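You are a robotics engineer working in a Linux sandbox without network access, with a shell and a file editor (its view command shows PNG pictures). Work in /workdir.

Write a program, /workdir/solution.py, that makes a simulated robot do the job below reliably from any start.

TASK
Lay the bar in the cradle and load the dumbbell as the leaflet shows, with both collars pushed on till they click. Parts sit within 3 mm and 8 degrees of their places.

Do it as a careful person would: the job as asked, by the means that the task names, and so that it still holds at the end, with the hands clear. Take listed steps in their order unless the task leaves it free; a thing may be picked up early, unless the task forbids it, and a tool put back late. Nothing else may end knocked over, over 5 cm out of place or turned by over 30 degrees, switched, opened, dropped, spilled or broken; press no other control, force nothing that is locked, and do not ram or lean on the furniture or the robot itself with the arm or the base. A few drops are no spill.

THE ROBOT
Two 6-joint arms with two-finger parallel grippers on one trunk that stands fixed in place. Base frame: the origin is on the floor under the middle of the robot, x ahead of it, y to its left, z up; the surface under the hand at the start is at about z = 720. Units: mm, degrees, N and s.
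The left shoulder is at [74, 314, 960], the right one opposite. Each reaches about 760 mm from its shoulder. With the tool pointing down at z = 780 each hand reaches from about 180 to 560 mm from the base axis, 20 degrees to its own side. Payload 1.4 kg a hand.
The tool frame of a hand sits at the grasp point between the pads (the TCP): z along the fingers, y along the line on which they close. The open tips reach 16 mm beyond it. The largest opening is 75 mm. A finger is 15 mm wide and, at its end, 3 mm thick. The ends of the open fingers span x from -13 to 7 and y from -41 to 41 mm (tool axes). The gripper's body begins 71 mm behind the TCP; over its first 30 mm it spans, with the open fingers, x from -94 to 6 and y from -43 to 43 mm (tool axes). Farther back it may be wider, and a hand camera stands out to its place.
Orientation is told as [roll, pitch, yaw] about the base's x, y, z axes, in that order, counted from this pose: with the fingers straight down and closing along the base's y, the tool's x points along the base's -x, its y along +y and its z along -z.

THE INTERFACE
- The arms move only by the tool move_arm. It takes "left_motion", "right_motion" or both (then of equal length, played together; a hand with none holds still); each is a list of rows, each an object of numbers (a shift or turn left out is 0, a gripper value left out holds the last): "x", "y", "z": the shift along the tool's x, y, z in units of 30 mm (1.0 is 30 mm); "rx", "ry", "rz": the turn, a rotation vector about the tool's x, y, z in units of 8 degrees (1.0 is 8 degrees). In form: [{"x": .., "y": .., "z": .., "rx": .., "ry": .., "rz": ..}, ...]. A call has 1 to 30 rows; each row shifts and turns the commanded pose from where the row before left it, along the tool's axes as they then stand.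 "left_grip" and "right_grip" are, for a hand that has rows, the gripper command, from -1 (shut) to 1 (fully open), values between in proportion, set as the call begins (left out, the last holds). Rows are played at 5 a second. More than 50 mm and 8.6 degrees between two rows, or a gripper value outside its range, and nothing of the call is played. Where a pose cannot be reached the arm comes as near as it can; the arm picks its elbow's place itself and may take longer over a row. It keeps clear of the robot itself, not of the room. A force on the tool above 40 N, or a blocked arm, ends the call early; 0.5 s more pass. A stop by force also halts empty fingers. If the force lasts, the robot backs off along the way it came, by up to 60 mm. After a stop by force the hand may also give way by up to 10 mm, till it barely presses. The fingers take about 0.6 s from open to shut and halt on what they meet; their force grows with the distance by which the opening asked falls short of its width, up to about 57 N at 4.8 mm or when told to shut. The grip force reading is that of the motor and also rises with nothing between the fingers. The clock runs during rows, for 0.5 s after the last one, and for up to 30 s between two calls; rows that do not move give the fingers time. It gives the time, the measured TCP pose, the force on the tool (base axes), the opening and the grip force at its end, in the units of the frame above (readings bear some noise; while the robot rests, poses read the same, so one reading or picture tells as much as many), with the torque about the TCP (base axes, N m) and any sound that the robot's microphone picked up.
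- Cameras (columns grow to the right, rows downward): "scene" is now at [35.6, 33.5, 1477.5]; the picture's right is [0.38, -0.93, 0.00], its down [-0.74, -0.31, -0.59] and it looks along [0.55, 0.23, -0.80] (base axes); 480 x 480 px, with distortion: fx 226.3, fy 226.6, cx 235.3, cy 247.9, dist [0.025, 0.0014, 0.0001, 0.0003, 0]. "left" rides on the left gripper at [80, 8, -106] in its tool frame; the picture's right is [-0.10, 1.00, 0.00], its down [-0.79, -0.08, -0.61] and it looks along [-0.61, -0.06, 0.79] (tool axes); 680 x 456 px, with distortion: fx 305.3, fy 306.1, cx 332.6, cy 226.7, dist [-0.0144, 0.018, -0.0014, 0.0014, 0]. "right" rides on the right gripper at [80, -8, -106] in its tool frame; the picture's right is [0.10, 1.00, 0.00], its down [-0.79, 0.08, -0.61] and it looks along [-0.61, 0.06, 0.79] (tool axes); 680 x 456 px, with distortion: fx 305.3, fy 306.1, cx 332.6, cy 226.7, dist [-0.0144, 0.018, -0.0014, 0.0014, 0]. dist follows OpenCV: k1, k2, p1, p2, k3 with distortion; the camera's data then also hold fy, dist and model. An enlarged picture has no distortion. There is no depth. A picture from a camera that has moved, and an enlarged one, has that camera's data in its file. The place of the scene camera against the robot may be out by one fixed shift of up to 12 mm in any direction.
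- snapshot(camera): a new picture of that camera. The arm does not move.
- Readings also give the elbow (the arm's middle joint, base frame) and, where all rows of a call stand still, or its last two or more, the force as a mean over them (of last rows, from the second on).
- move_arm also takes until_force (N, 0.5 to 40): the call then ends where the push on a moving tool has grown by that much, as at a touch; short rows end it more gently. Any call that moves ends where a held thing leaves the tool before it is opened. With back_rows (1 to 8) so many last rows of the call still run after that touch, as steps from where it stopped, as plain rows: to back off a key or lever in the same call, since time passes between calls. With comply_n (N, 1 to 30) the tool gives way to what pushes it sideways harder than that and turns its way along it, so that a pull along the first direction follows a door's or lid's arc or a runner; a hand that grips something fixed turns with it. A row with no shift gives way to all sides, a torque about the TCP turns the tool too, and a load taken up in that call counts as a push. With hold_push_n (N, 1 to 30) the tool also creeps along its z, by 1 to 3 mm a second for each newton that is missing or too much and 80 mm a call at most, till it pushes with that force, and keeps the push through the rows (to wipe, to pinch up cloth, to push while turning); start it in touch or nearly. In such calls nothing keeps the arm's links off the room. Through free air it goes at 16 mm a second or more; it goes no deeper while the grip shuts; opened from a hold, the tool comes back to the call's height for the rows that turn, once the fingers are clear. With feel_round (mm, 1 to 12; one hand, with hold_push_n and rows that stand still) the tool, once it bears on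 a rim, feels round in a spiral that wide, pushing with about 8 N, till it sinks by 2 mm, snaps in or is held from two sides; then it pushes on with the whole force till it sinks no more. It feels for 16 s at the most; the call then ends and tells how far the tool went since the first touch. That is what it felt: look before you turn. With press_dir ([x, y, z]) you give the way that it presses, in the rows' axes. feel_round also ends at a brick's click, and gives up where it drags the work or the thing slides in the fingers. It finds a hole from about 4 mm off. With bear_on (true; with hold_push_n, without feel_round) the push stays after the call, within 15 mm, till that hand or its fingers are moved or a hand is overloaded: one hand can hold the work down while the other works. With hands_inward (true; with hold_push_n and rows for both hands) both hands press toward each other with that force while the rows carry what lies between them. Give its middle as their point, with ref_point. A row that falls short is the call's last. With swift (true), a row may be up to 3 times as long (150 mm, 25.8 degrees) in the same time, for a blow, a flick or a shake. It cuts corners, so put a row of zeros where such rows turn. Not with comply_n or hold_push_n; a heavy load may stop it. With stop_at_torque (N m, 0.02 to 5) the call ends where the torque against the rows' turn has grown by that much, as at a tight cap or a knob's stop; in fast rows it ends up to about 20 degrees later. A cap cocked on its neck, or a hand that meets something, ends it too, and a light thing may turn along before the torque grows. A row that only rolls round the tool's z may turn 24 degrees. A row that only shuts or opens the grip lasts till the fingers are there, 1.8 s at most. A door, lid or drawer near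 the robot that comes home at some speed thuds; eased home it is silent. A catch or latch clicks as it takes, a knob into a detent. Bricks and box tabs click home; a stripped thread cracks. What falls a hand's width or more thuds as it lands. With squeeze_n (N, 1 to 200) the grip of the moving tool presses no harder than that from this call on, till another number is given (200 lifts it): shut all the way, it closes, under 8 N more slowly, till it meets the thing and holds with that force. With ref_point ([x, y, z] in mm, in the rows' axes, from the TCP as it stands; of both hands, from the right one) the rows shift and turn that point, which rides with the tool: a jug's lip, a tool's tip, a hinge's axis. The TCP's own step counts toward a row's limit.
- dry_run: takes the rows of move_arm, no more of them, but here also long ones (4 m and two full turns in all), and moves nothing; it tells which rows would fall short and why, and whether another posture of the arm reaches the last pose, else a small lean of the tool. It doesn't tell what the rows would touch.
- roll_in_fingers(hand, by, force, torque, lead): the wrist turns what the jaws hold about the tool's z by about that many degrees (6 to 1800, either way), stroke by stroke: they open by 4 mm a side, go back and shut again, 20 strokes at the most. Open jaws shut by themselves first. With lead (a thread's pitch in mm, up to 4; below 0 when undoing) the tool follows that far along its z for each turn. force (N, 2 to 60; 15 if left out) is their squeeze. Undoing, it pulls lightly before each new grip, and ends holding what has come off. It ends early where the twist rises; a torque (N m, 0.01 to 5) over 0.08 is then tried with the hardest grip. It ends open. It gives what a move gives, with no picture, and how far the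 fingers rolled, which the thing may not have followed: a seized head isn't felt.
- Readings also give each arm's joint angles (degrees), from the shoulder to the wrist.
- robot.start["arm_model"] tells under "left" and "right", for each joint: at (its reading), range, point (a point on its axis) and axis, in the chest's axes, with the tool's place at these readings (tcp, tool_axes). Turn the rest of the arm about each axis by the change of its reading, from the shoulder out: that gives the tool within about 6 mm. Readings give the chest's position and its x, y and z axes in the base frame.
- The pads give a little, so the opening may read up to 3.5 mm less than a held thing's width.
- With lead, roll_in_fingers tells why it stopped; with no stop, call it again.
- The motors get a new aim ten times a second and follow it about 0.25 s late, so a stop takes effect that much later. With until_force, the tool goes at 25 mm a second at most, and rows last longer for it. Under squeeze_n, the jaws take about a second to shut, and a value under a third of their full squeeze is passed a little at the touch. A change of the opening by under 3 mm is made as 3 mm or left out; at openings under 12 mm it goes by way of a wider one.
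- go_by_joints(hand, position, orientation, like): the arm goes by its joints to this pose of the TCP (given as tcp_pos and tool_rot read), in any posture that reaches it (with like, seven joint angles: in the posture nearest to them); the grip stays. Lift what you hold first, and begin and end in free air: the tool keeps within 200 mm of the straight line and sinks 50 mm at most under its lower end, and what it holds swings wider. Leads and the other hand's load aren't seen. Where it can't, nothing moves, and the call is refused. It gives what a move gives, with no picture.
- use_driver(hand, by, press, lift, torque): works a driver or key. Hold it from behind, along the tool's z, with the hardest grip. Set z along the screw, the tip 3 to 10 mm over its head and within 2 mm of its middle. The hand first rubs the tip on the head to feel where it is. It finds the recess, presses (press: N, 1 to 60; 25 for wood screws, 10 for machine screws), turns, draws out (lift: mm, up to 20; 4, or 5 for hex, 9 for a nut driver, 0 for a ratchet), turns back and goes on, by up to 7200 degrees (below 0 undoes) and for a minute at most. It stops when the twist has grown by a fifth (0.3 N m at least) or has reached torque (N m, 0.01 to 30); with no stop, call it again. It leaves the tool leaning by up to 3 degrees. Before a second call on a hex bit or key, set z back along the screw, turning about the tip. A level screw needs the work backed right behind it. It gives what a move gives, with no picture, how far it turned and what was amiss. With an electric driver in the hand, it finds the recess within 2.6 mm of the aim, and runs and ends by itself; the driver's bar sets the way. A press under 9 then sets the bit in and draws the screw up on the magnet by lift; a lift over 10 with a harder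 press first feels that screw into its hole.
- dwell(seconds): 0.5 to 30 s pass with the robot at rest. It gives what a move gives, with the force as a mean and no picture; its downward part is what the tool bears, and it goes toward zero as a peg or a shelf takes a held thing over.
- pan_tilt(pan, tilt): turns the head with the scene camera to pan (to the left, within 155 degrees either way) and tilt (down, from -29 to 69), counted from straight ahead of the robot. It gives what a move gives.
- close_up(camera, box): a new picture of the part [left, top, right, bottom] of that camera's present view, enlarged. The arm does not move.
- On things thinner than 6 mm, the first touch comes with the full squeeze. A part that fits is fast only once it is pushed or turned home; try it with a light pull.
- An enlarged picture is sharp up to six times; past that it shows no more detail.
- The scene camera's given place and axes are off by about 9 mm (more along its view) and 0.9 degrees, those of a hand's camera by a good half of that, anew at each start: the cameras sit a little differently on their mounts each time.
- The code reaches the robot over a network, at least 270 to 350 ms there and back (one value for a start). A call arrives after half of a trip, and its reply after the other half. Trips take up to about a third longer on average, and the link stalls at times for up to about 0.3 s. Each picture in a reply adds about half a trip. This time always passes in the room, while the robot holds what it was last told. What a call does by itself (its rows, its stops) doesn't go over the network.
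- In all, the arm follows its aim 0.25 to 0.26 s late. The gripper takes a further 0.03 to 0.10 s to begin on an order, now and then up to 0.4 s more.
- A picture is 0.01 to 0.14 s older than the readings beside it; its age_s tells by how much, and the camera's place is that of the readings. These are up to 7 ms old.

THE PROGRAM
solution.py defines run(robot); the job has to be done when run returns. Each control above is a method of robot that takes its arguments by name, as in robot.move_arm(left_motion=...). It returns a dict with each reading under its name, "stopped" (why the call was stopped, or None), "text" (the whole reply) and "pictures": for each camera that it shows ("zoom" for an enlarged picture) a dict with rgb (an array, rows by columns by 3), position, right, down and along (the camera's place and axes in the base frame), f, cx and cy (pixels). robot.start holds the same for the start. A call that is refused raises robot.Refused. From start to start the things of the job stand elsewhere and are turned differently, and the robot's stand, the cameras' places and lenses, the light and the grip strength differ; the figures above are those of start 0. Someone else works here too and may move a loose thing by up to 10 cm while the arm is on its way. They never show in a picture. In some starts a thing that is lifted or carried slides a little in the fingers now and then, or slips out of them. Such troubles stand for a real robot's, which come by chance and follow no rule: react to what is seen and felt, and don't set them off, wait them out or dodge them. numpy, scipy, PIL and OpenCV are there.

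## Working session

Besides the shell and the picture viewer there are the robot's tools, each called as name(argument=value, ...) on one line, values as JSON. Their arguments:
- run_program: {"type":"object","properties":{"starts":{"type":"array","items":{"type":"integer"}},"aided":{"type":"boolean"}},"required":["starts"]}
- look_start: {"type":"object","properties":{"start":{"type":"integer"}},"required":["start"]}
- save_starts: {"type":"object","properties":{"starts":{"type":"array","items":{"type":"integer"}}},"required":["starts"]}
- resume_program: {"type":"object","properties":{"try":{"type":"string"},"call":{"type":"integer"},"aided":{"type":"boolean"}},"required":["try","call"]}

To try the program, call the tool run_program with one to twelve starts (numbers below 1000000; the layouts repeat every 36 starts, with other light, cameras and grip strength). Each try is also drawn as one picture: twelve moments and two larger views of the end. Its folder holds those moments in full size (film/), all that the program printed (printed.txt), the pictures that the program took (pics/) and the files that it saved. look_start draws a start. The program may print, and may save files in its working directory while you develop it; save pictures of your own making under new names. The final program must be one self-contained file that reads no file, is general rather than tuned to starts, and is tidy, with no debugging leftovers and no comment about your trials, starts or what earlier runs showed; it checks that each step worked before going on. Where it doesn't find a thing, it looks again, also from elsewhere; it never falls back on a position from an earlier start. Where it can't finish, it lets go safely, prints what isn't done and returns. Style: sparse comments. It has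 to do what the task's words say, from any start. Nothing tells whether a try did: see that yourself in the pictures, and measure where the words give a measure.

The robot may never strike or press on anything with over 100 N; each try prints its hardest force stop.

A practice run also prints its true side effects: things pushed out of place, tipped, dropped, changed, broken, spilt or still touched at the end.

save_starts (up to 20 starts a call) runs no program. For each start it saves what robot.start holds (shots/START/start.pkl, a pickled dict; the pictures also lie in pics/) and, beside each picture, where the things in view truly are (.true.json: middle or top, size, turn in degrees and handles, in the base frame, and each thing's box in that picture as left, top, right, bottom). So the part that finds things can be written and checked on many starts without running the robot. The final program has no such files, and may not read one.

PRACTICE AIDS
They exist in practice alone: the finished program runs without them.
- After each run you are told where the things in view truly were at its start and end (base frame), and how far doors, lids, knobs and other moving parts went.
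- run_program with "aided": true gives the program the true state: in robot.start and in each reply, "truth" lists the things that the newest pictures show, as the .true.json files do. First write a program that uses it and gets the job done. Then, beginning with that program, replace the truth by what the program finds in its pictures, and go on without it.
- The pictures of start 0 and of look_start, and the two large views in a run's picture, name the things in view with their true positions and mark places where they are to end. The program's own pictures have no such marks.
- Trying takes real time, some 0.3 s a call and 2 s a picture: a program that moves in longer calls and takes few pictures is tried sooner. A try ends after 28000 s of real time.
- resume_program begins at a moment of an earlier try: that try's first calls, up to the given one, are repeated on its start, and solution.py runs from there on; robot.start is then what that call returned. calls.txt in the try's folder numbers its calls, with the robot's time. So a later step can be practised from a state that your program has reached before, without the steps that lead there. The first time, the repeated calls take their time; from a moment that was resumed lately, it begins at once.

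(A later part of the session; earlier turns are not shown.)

View /workdir/runs/004_start0/film.png

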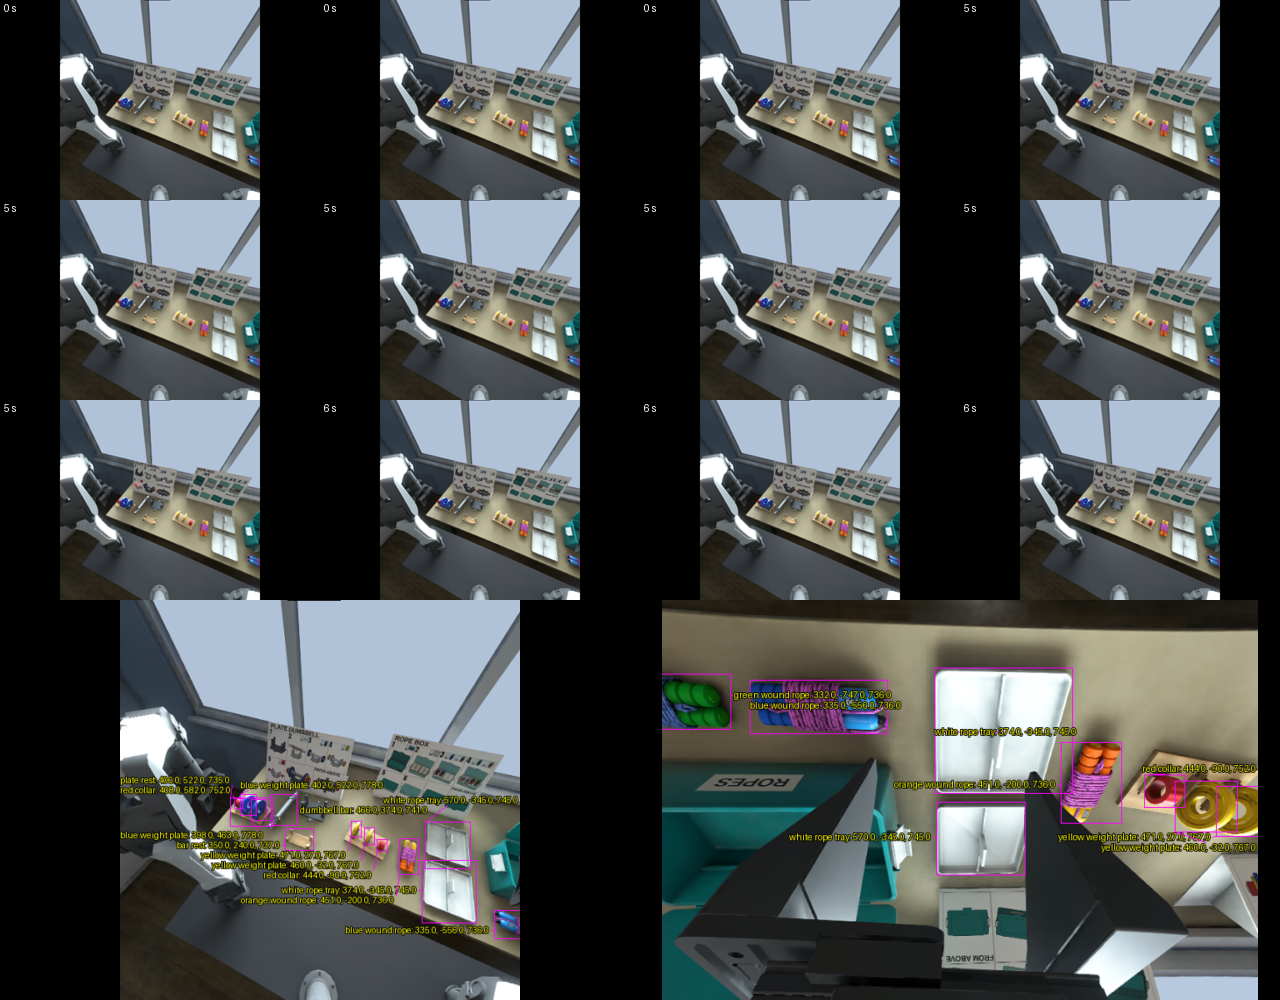

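```bash
cd /workdir; cat > mont.py <<'E'
import sys
from PIL import Image
def mont(files,out,cols=3,scale=1.0):
    ims=[Image.open(f).convert('RGB') for f in files]
    w=max(i.size[0] for i in ims);h=max(i.size[1] for i in ims)
    rows=(len(ims)+cols-1)//cols
    M=Image.new('RGB',(w*cols,h*rows))
    for k,i in enumerate(ims): M.paste(i,((k%cols)*w,(k//cols)*h))
    if scale!=1: M=M.resize((int(M.size[0]*scale),int(M.size[1]*scale)),Image.LANCZOS)
    M.save(out)
if __name__=='__main__':
    mont(sys.argv[4:],sys.argv[1],int(sys.argv[2]),float(sys.argv[3]))
E
mkdir -p tmp; python3 mont.py tmp/a.png 1 2.4 runs/004_start0/pics/001_zoom.png;  python3 mont.py tmp/b.png 2 1.3 runs/004_start0/pics/00[2-5]_zoom.png; python3 mont.py tmp/c.png 3 1 runs/004_start0/pics/00[6-9]_zoom.png runs/004_start0/pics/010_zoom.png
```

```text
(no output)
```

View /workdir/tmp/a.png

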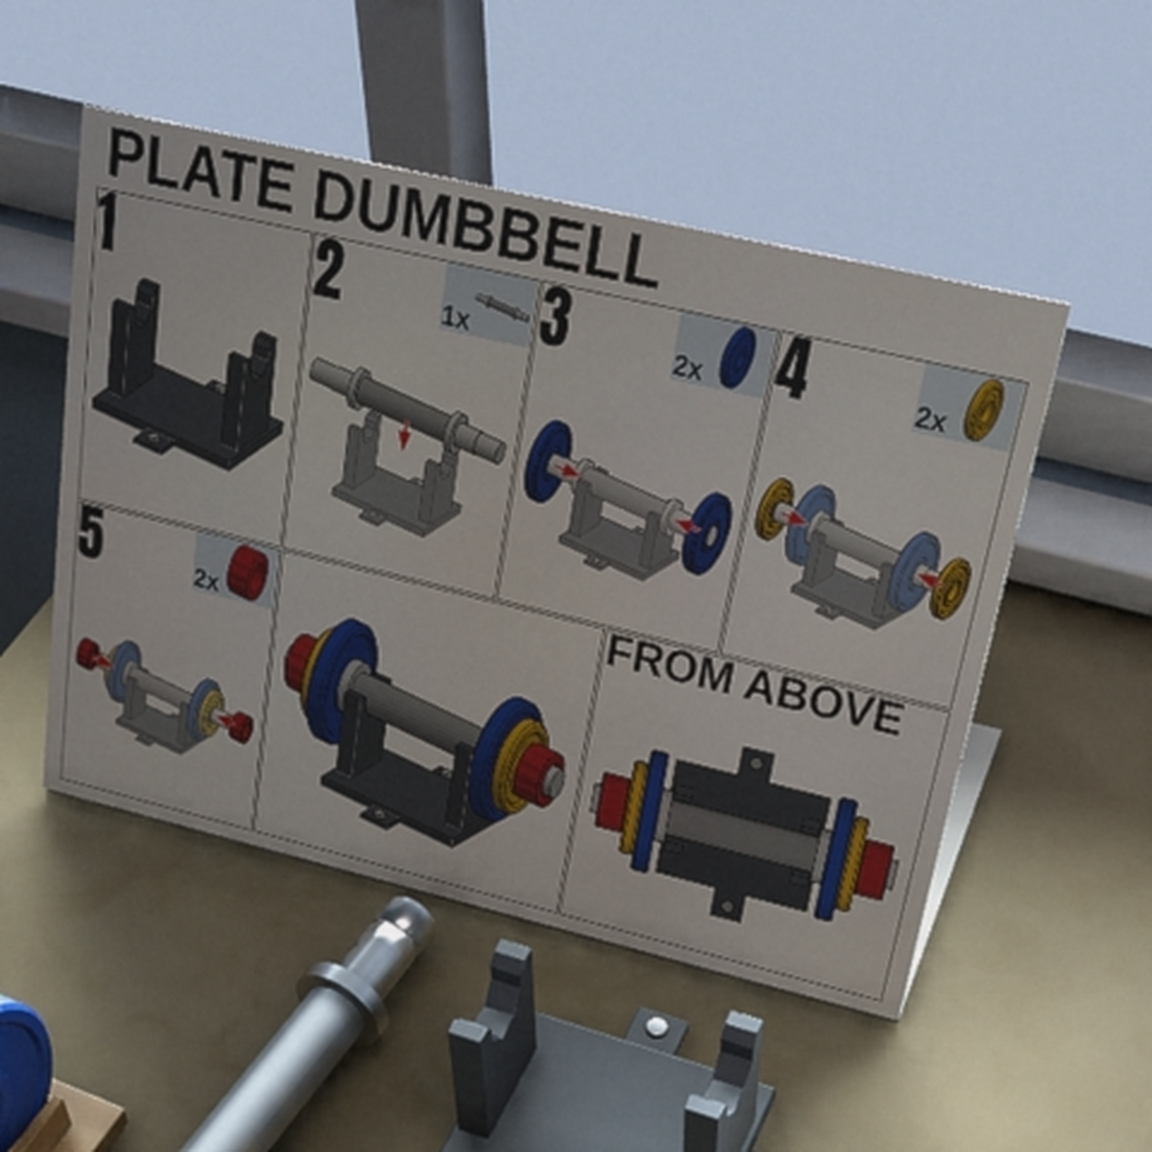

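View /workdir/tmp/b.png

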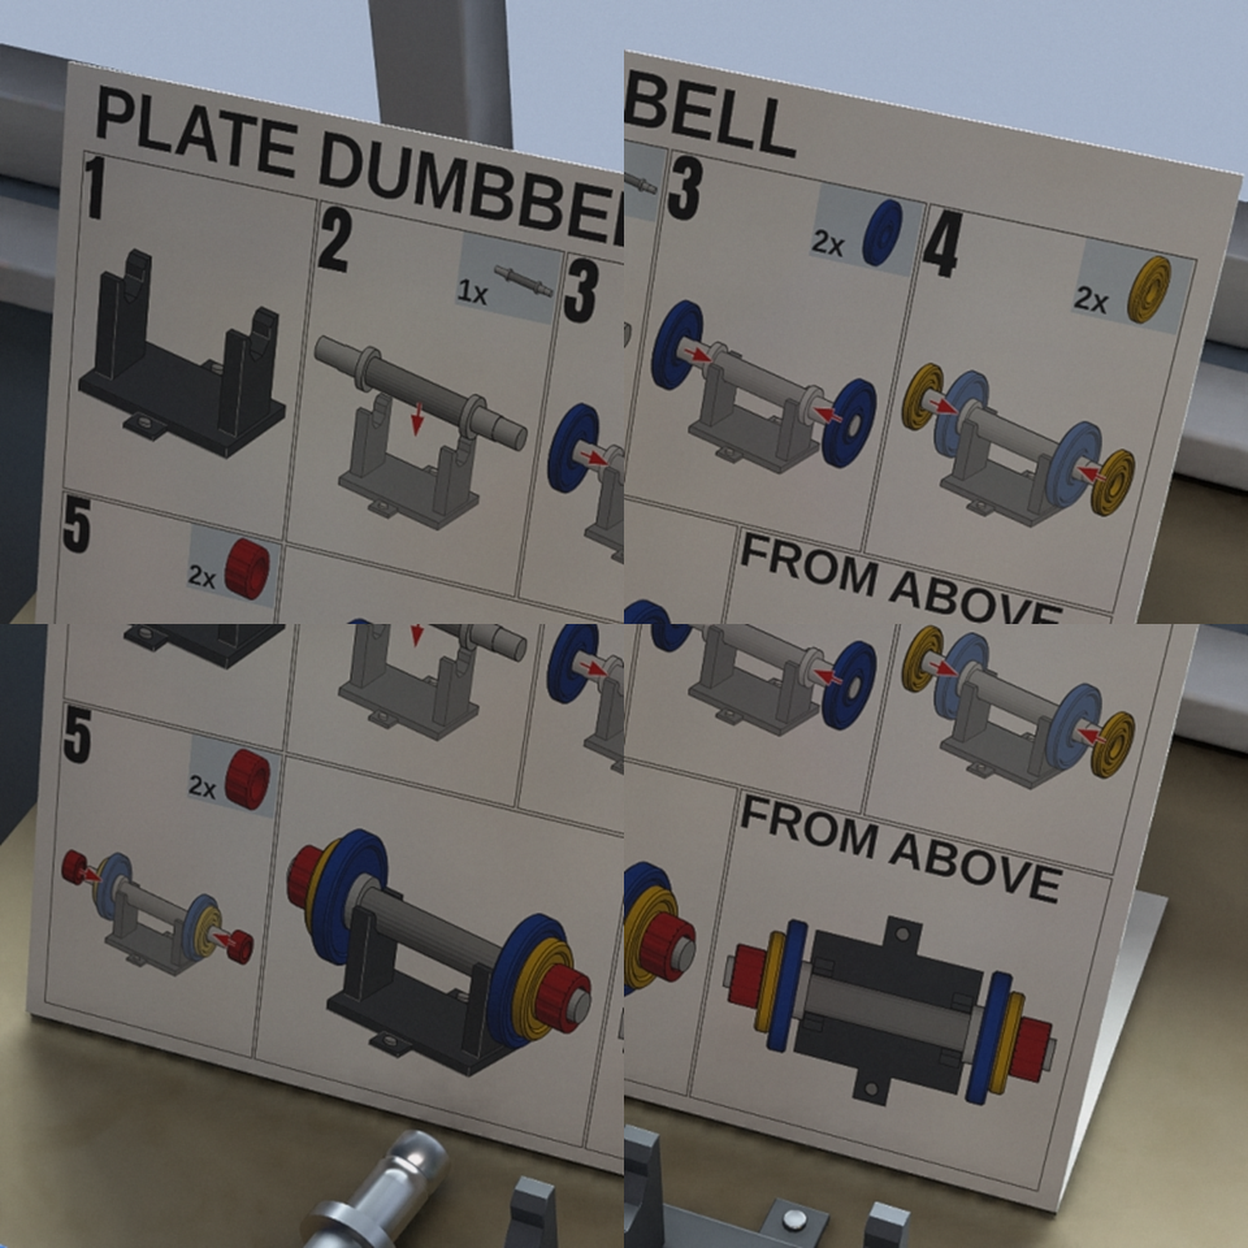

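View /workdir/tmp/c.png

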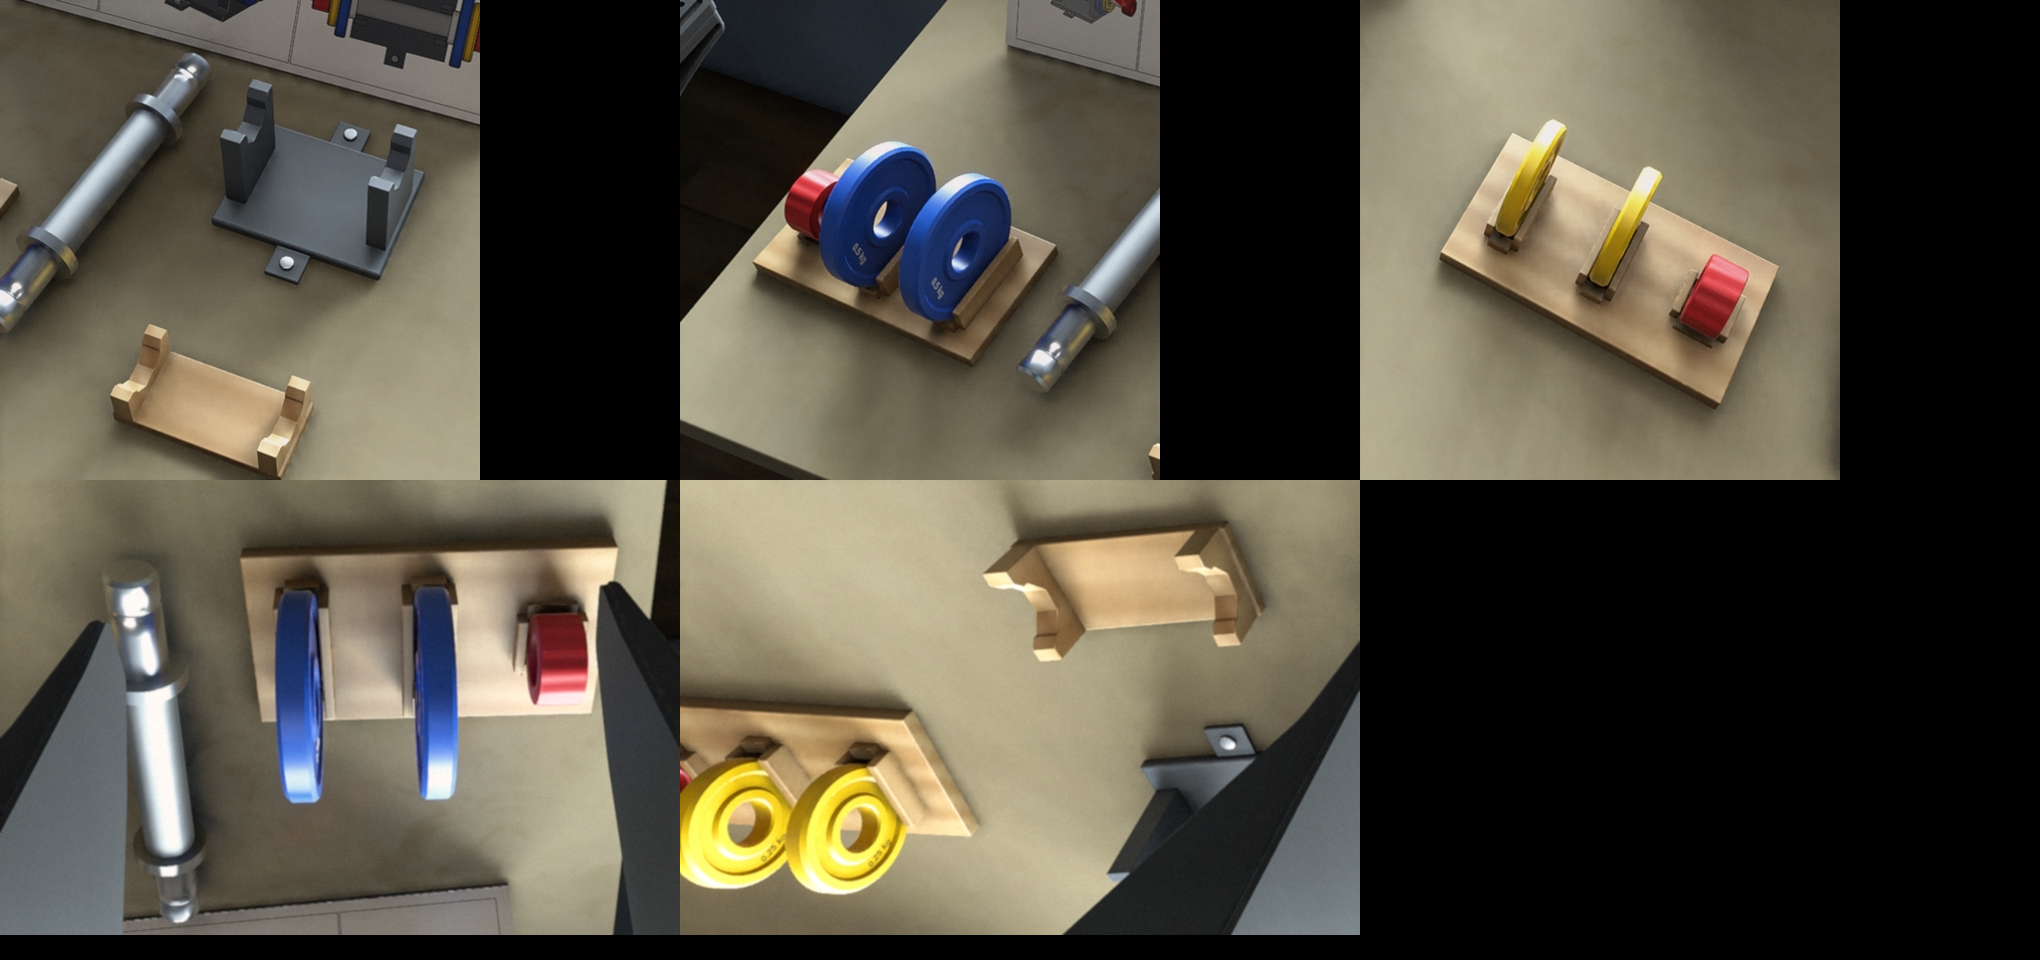

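```bash
cd /workdir; cat > solution.py <<'E'
import time, os
def run(robot):
    print(os.getcwd(), [a for a in dir(robot) if not a.startswith('_')])
    print(robot.start.get('truth'))
    def show(r,t):
        print('%.2f'%(time.time()-t), r['clock'], r['left_tcp_pos'], r['left_tool_rot'], r['left_force'], r['left_opening'], r['stopped'], list(r['pictures']))
    for rows in ([{}], [{'z':1}]*2, [{}]*3, [{'z':0.1}], [{'z':-0.1}], [{'z':-0.1}],[{'y':-0.1}],[{'y':-0.1}],[{'y':-0.1}],[{'y':0.1}],[{'y':0.1}],[{'y':0.1}],[{'x':-0.1}],[{'x':-0.1}],[{'x':-0.1}],[{'x':0.1}],[{'x':0.1}],[{'x':0.1}]):
        t=time.time(); r=robot.move_arm(left_motion=rows); print(rows); show(r,t)
    print(r['text']); print(r.keys())
    t=time.time(); r=robot.dwell(seconds=0.5); show(r,t); print(r['text'])
    t=time.time(); r=robot.pan_tilt(pan=20,tilt=60); show(r,t); print(r['text'])
    t=time.time(); r=robot.dry_run(left_motion=[{'x':-15}]); print(r)
    t=time.time(); r=robot.go_by_joints(hand='left',position=[350,300,950],orientation=[0,0,0]); show(r,t); print(r['text'])
    t=time.time(); r=robot.close_up(camera='left',box=[0,0,680,456]); print(time.time()-t, r.keys(), r['text'], {k:v for k,v in r['pictures']['zoom'].items() if k!='rgb'})
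    t=time.time(); r=robot.snapshot(camera='left'); print(time.time()-t, r.keys(), r['text'])
    t=time.time(); r=robot.move_arm(left_motion=[{}],left_grip=-1); show(r,t); print(r['text'])
    t=time.time(); r=robot.snapshot(camera='left'); print(time.time()-t, r.keys(), r['text'])
E
```

```text
(no output)
```

run_program(starts=[0], aided=true)

```text
start 0: the program ran to its end; ended at 28 s after 26 calls; force stops 0; side effects: none; picture: runs/005_start0/film.png
truly, at the start (base frame, mm): dumbbell bar middle [466.0, 374.0, 741.0], turned 173.0 degrees; blue weight plate middle [402.0, 522.0, 778.0], turned -4.0 degrees; yellow weight plate middle [471.0, 27.0, 767.0], turned 170.0 degrees; blue weight plate middle [398.0, 463.0, 778.0], turned -4.0 degrees; yellow weight plate middle [460.0, -32.0, 767.0], turned 170.0 degrees; red collar middle [408.0, 582.0, 752.0], turned -4.0 degrees; red collar middle [444.0, -90.0, 752.0], turned -10.0 degrees; white rope tray middle [374.0, -345.0, 745.0], turned -90.0 degrees; blue wound rope middle [335.0, -556.0, 736.0], turned -2.0 degrees; plate rest middle [406.0, 522.0, 735.0], turned -94.0 degrees; orange wound rope middle [451.0, -200.0, 736.0], turned -92.0 degrees; white rope tray middle [570.0, -345.0, 745.0], turned -90.0 degrees; green wound rope middle [332.0, -747.0, 736.0], turned 177.0 degrees; bar rest middle [350.0, 240.0, 737.0], turned -90.0 degrees
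truly, at the end (base frame, mm): dumbbell bar middle [466.0, 374.0, 741.0], turned 173.0 degrees; blue weight plate middle [402.0, 522.0, 778.0], turned -4.0 degrees; yellow weight plate middle [471.0, 27.0, 767.0], turned 170.0 degrees; blue weight plate middle [398.0, 463.0, 778.0], turned -4.0 degrees; yellow weight plate middle [460.0, -32.0, 767.0], turned 170.0 degrees; red collar middle [408.0, 582.0, 752.0], turned -4.0 degrees; red collar middle [444.0, -90.0, 752.0], turned -10.0 degrees; bar rest middle [350.0, 240.0, 737.0], turned -90.0 degrees; white rope tray middle [374.0, -345.0, 745.0], turned -90.0 degrees; blue wound rope middle [335.0, -556.0, 736.0], turned -2.0 degrees; plate rest middle [406.0, 522.0, 735.0], turned -94.0 degrees; orange wound rope middle [451.0, -200.0, 736.0], turned -92.0 degrees; white rope tray middle [570.0, -345.0, 745.0], turned -90.0 degrees; leaflet middle [708.0, 357.0, 853.0], turned -88.0 degrees; green wound rope middle [332.0, -747.0, 736.0], turned 177.0 degrees; plate rest middle [457.0, -31.0, 732.0], turned -100.0 degrees
yaw': -90.0, 'tilt': 0, 'foot_top_z': [720.0, 770.0]}, {'name': 'green wound rope', 'centre': [332.0, -747.0, 736.0], 'size': [57.0, 144.0, 33.0], 'yaw': 177.0, 'tilt': 0, 'foot_top_z': [720.0, 753.0]}], 'pictures': {}}
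1.21 24.8 [349.6, 300.0, 950.1] [-0.2, -0.8, -2.5] [-5.8, -0.7, -2.9] 75.0 None []
clock: 24.8
left_tcp_pos: [349.6, 300.0, 950.1]
left_tool_rot: [-0.2, -0.8, -2.5]
left_force: [-5.8, -0.7, -2.9]
left_ft_torque: [-0.02, -0.06, -0.03]
left_opening: 75.0
left_grasp_force: 0.1
left_joint angles: [0.2, 12.9, 0.0, 96.9, 69.4, 89.8, -2.3]
left_elbow: [139.2, 299.9, 1216.9]
right_tcp_pos: [291.4, -416.3, 962.0]
right_tool_rot: [-0.4, 0.9, -0.6]
right_force: [-0.5, -0.5, -0.8]
right_ft_torque: [-0.02, 0.03, 0.0]
right_opening: 75.0
right_grasp_force: 0.0
right_joint angles: [-22.6, 6.7, 0.0, 101.8, 72.3, 90.7, -22.0]
right_elbow: [107.1, -319.0, 1221.8]
chest position: [-0.1, 0.0, 960.0]
chest axes: [[1.0, -0.0001, 0.0], [0.0001, 1.0, 0.0], [0.0, 0.0, 1.0]]
head pan, tilt: [20.0, 60.0]
1.1012790203094482 dict_keys(['stopped', 'text', '1.00 times; it has an f, cx and cy of its own', 'truth', 'pictures']) 1.00 times; it has an f, cx and cy of its own {'position': array([ 267.5,  308.3, 1056.2]), 'right': array([ 0.1067,  0.9943, -0.0044]), 'down': array([ 0.7799, -0.0809,  0.6207]), 'along': array([ 0.6167, -0.0697, -0.7841]), 'f': 305.0, 'cx': 334.5, 'cy': 225.6, 'age_s': 0.02}
1.0443975925445557 dict_keys(['stopped', 'text', 'taken', 'truth', 'pictures']) taken
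1.08 27.4 [348.1, 298.4, 950.5] [-0.2, -0.3, -0.4] [-5.4, -0.2, -2.4] 0.0 None []
clock: 27.4
left_tcp_pos: [348.1, 298.4, 950.5]
left_tool_rot: [-0.2, -0.3, -0.4]
left_force: [-5.4, -0.2, -2.4]
left_mean force: [-6.13, -0.09, -2.44]
left_ft_torque: [-0.01, -0.08, 0.01]
left_opening: 0.0
left_grasp_force: 42.3
left_joint angles: [0.2, 13.1, 0.0, 96.6, 70.0, 89.8, -0.2]
left_elbow: [139.8, 299.9, 1216.8]
right_tcp_pos: [291.5, -416.1, 962.0]
right_tool_rot: [-0.4, 0.9, -0.6]
right_force: [-0.5, -0.1, 0.1]
right_mean force: [-0.24, 0.18, 0.07]
right_ft_torque: [0.02, 0.01, 0.01]
right_opening: 75.0
right_grasp_force: 0.0
right_joint angles: [-22.6, 6.7, 0.0, 101.8, 72.3, 90.7, -22.0]
right_elbow: [107.1, -319.0, 1221.8]
left joints allow a turn about the tool's z of: [120.0, -120.0]
chest position: [-0.1, 0.0, 960.0]
chest axes: [[1.0, 0.0, 0.0], [0.0, 1.0, 0.0], [0.0, 0.0, 1.0]]
head pan, tilt: [20.0, 60.0]
1.0001106262207031 dict_keys(['stopped', 'text', 'taken', 'truth', 'pictures']) taken
```

```bash
cd /workdir; d=$(ls -d runs/* | tail -1); cut -c1-900 $d/printed.txt | grep -v "^right\|^chest\|elbow:"; ls $d/pics
```

```text
/workdir/runs/005_start0 ['Refused', 'start']
[{'name': 'dumbbell bar', 'centre': [466.0, 374.0, 741.0], 'size': [184.0, 42.0, 42.0], 'yaw': 173.0, 'tilt': 0, 'foot_top_z': [720.0, 762.0]}, {'name': 'blue weight plate', 'centre': [402.0, 522.0, 778.0], 'size': [96.0, 96.0, 14.0], 'yaw': -4.0, 'tilt': 90, 'foot_top_z': [726.0, 830.0]}, {'name': 'yellow weight plate', 'centre': [471.0, 27.0, 767.0], 'size': [74.0, 74.0, 11.0], 'yaw': 170.0, 'tilt': 90, 'foot_top_z': [727.0, 807.0]}, {'name': 'blue weight plate', 'centre': [398.0, 463.0, 778.0], 'size': [96.0, 96.0, 14.0], 'yaw': -4.0, 'tilt': 90, 'foot_top_z': [726.0, 830.0]}, {'name': 'yellow weight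 plate', 'centre': [460.0, -32.0, 767.0], 'size': [74.0, 74.0, 11.0], 'yaw': 170.0, 'tilt': 90, 'foot_top_z': [727.0, 807.0]}, {'name': 'red collar', 'centre': [408.0, 582.0, 752.0], 'size': [44.0, 44.0, 22.0], 'yaw': -4.0, 'tilt': 90, 'foot_top_z': [728.0, 776.0]}, {'name': 'red collar', 
[{}]
0.83 0.9 [223.0, 502.5, 1008.0] [0.5, 0.2, 0.6] [0.1, -0.3, -0.2] 75.0 None []
[{'z': 1}, {'z': 1}]
0.68 2.2 [219.2, 499.4, 952.9] [-0.2, 0.9, 0.5] [-0.4, 1.0, 2.0] 75.0 None []
[{}, {}, {}]
0.74 3.7 [223.3, 503.7, 952.0] [0.8, -0.1, 0.5] [0.3, 0.2, 1.5] 75.0 None []
[{'z': 0.1}]
0.76 4.7 [223.5, 504.2, 950.6] [0.9, -0.3, 0.5] [0.9, 0.6, 2.5] 75.0 None []
[{'z': -0.1}]
0.68 5.8 [223.8, 504.2, 950.6] [1.0, -0.3, 0.5] [-0.2, -0.8, 1.2] 75.0 None []
[{'z': -0.1}]
0.96 6.9 [223.7, 503.9, 950.7] [0.9, -0.3, 0.5] [-1.2, -1.4, -1.4] 75.0 None []
[{'y': -0.1}]
0.72 8.0 [224.1, 503.6, 950.6] [1.0, -0.3, 0.4] [0.4, 1.5, 0.6] 75.0 None []
[{'y': -0.1}]
0.77 9.1 [225.9, 501.6, 950.4] [0.9, -0.2, 0.3] [2.4, 3.3, 2.2] 75.0 None []
[{'y': -0.1}]
0.85 10.1 [225.1, 498.0, 948.6] [0.6, 0.1, 0.3] [4.0, 4.0, 0.8] 75.0 None []
[{'y': 0.1}]
0.68 11.2 [224.7, 498.1, 948.7] [0.6, 0.1, 0.4] [2.6, 2.5, 0.6] 75.0 None []
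[{'y': 0.1}]
1.02 12.3 [224.0, 499.1, 948.7] [0.6, 0.1, 0.6] [-0.7, -1.5, -1.3] 75.0 None []
[{'y': 0.1}]
0.65 13.3 [222.1, 500.1, 948.9] [0.5, 0.2, 0.7] [-2.3, -3.6, -2.9] 75.0 None []
[{'x': -0.1}]
0.81 14.4 [224.9, 501.6, 950.5] [0.8, -0.1, 0.5] [-3.1, -4.4, -1.7] 75.0 None []
[{'x': -0.1}]
0.63 15.5 [226.2, 502.4, 949.9] [0.7, 0.0, 0.4] [-4.0, -3.1, -2.5] 75.0 None []
[{'x': -0.1}]
0.80 16.6 [229.2, 502.6, 950.6] [0.8, -0.1, 0.3] [-4.8, -1.6, -2.1] 75.0 None []
[{'x': 0.1}]
1.07 17.7 [229.4, 502.9, 950.0] [0.7, 0.0, 0.4] [-1.6, -0.7, -2.1] 75.0 None []
[{'x': 0.1}]
0.68 18.8 [228.6, 503.5, 949.9] [0.7, 0.0, 0.6] [1.0, 1.1, -0.7] 75.0 None []
[{'x': 0.1}]
0.84 20.0 [227.7, 504.3, 949.9] [0.7, 0.0, 0.7] [3.5, 1.6, 1.0] 75.0 None []
clock: 20.0
left_tcp_pos: [227.7, 504.3, 949.9]
left_tool_rot: [0.7, 0.0, 0.7]
left_force: [3.5, 1.6, 1.0]
left_ft_torque: [-0.01, -0.03, 0.08]
left_opening: 75.0
left_grasp_force: 0.0
left_joint angles: [-43.8, 4.8, 0.0, 106.4, 68.3, 90.5, -43.1]
left joints allow a turn about the tool's z of: [70.0, -170.0]
head pan, tilt: [22.3, 53.6]
dict_keys(['stopped', 'text', 'clock', 'left_tcp_pos', 'left_tool_rot', 'left_force', 'left_ft_torque', 'left_opening', 'left_grasp_force', 'left_joint angles', 'left_elbow', 'right_tcp_pos', 'right_tool_rot', 'right_force', 'right_ft_torque', 'right_opening', 'right_grasp_force', 'right_joint angles', 'right_elbow', "left joints allow a turn about the tool's z of", 'chest position', 'chest axes', 'head pan, tilt', 'truth', 'pictures'])
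0.99 21.3 [227.1, 504.0, 949.2] [0.6, 0.1, 0.6] [2.3, 2.4, 1.3] 75.0 None []
clock: 21.3
left_tcp_pos: [227.1, 504.0, 949.2]
left_tool_rot: [0.6, 0.1, 0.6]
left_force: [2.3, 2.4, 1.3]
left_mean force: [4.26, 2.75, 1.5]
left_ft_torque: [0.01, 0.0, 0.04]
left_opening: 75.0
left_grasp_force: 0.0
left_joint angles: [-43.8, 4.8, 0.0, 106.6, 68.3, 90.5, -43.1]
head pan, tilt: [22.3, 53.6]
0.93 22.8 [227.0, 504.0, 949.2] [0.6, 0.1, 0.7] [3.7, 2.2, 1.0] 75.0 None []
clock: 22.8
left_tcp_pos: [227.0, 504.0, 949.2]
left_tool_rot: [0.6, 0.1, 0.7]
left_force: [3.7, 2.2, 1.0]
left_ft_torque: [0.0, -0.02, 0.08]
left_opening: 75.0
left_grasp_force: 0.1
left_joint angles: [-43.8, 4.8, 0.0, 106.6, 68.3, 90.5, -43.1]
head pan, tilt: [20.0, 60.0]
{'stopped': None, 'text': 'left hand would fall short: row 1 (row 1: joint 4 at its end (1 is at the shoulder); short by 241.0 mm and 0.0 degrees; no clear posture reaches the last pose from here)', 'left hand would fall short': 'row 1 (row 1: joint 4 at its end (1 is at the shoulder); short by 241.0 mm and 0.0 degrees; no clear posture reaches the last pose from here)', 'truth': [{'name': 'dumbbell bar', 'centre': [466.0, 374.0, 741.0], 'size': [184.0, 42.0, 42.0], 'yaw': 173.0, 'tilt': 0, 'foot_top_z': [720.0, 762.0]}, {'name': 'blue weight plate', 'centre': [402.0, 522.0, 778.0], 'size': [96.0, 96.0, 14.0], 'yaw': -4.0, 'tilt': 90, 'foot_top_z': [726.0, 830.0]}, {'name': 'yellow weight plate', 'centre': [471.0, 27.0, 767.0], 'size': [74.0, 74.0, 11.0], 'yaw': 170.0, 'tilt': 90, 'foot_top_z': [727.0, 807.0]}, {'name': 'blue weight plate', 'centre': [398.0, 463.0, 778.0], 'size': [96.0,
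1.21 24.8 [349.6, 300.0, 950.1] [-0.2, -0.8, -2.5] [-5.8, -0.7, -2.9] 75.0 None []
clock: 24.8
left_tcp_pos: [349.6, 300.0, 950.1]
left_tool_rot: [-0.2, -0.8, -2.5]
left_force: [-5.8, -0.7, -2.9]
left_ft_torque: [-0.02, -0.06, -0.03]
left_opening: 75.0
left_grasp_force: 0.1
left_joint angles: [0.2, 12.9, 0.0, 96.9, 69.4, 89.8, -2.3]
head pan, tilt: [20.0, 60.0]
1.1012790203094482 dict_keys(['stopped', 'text', '1.00 times; it has an f, cx and cy of its own', 'truth', 'pictures']) 1.00 times; it has an f, cx and cy of its own {'position': array([ 267.5,  308.3, 1056.2]), 'right': array([ 0.1067,  0.9943, -0.0044]), 'down': array([ 0.7799, -0.0809,  0.6207]), 'along': array([ 0.6167, -0.0697, -0.7841]), 'f': 305.0, 'cx': 334.5, 'cy': 225.6, 'age_s': 0.02}
1.0443975925445557 dict_keys(['stopped', 'text', 'taken', 'truth', 'pictures']) taken
1.08 27.4 [348.1, 298.4, 950.5] [-0.2, -0.3, -0.4] [-5.4, -0.2, -2.4] 0.0 None []
clock: 27.4
left_tcp_pos: [348.1, 298.4, 950.5]
left_tool_rot: [-0.2, -0.3, -0.4]
left_force: [-5.4, -0.2, -2.4]
left_mean force: [-6.13, -0.09, -2.44]
left_ft_torque: [-0.01, -0.08, 0.01]
left_opening: 0.0
left_grasp_force: 42.3
left_joint angles: [0.2, 13.1, 0.0, 96.6, 70.0, 89.8, -0.2]
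left joints allow a turn about the tool's z of: [120.0, -120.0]
head pan, tilt: [20.0, 60.0]
1.0001106262207031 dict_keys(['stopped', 'text', 'taken', 'truth', 'pictures']) taken
000_left.json
000_left.png
000_right.json
000_right.png
000_scene.json
000_scene.png
027_zoom.json
027_zoom.png
028_left.json
028_left.png
030_left.json
030_left.png
```

```bash
cd /workdir; cat > ortho0.py <<'E'
import pickle, numpy as np, cv2, sys
def proj(p,P):
    d=P-p['position']; x=d@p['right'];y=d@p['down'];z=d@p['along']
    x=x/z;y=y/z
    k=p.get('dist',np.zeros(5)); r2=x*x+y*y; s=1+k[0]*r2+k[1]*r2*r2+k[4]*r2**3
    xd=x*s+2*k[2]*x*y+k[3]*(r2+2*x*x); yd=y*s+k[2]*(r2+2*y*y)+2*k[3]*x*y
    return p['f']*xd+p['cx'], p.get('fy',p['f'])*yd+p['cy']
ims=[]
for s in range(36):
    p=pickle.load(open(f'shots/{s}/start.pkl','rb'))['pictures']['scene']
    X,Y=np.meshgrid(np.arange(780,200,-2.5),np.arange(680,-380,-2.5),indexing='ij')
    u,v=proj(p,np.stack([X,Y,X*0+730],-1))
    im=cv2.remap(p['rgb'],u.astype('f'),v.astype('f'),cv2.INTER_CUBIC)
    cv2.putText(im,str(s),(5,20),0,0.7,(255,255,0),2)
    ims.append(im)
for k in range(2):
    sub=ims[k*20:(k+1)*20]
    cv2.imwrite(f'tmp/o{k}.png',np.vstack([np.hstack(sub[i:i+4]) for i in range(0,len(sub),4)])[...,::-1])
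E
python3 ortho0.py
```

```text
(no output)
```

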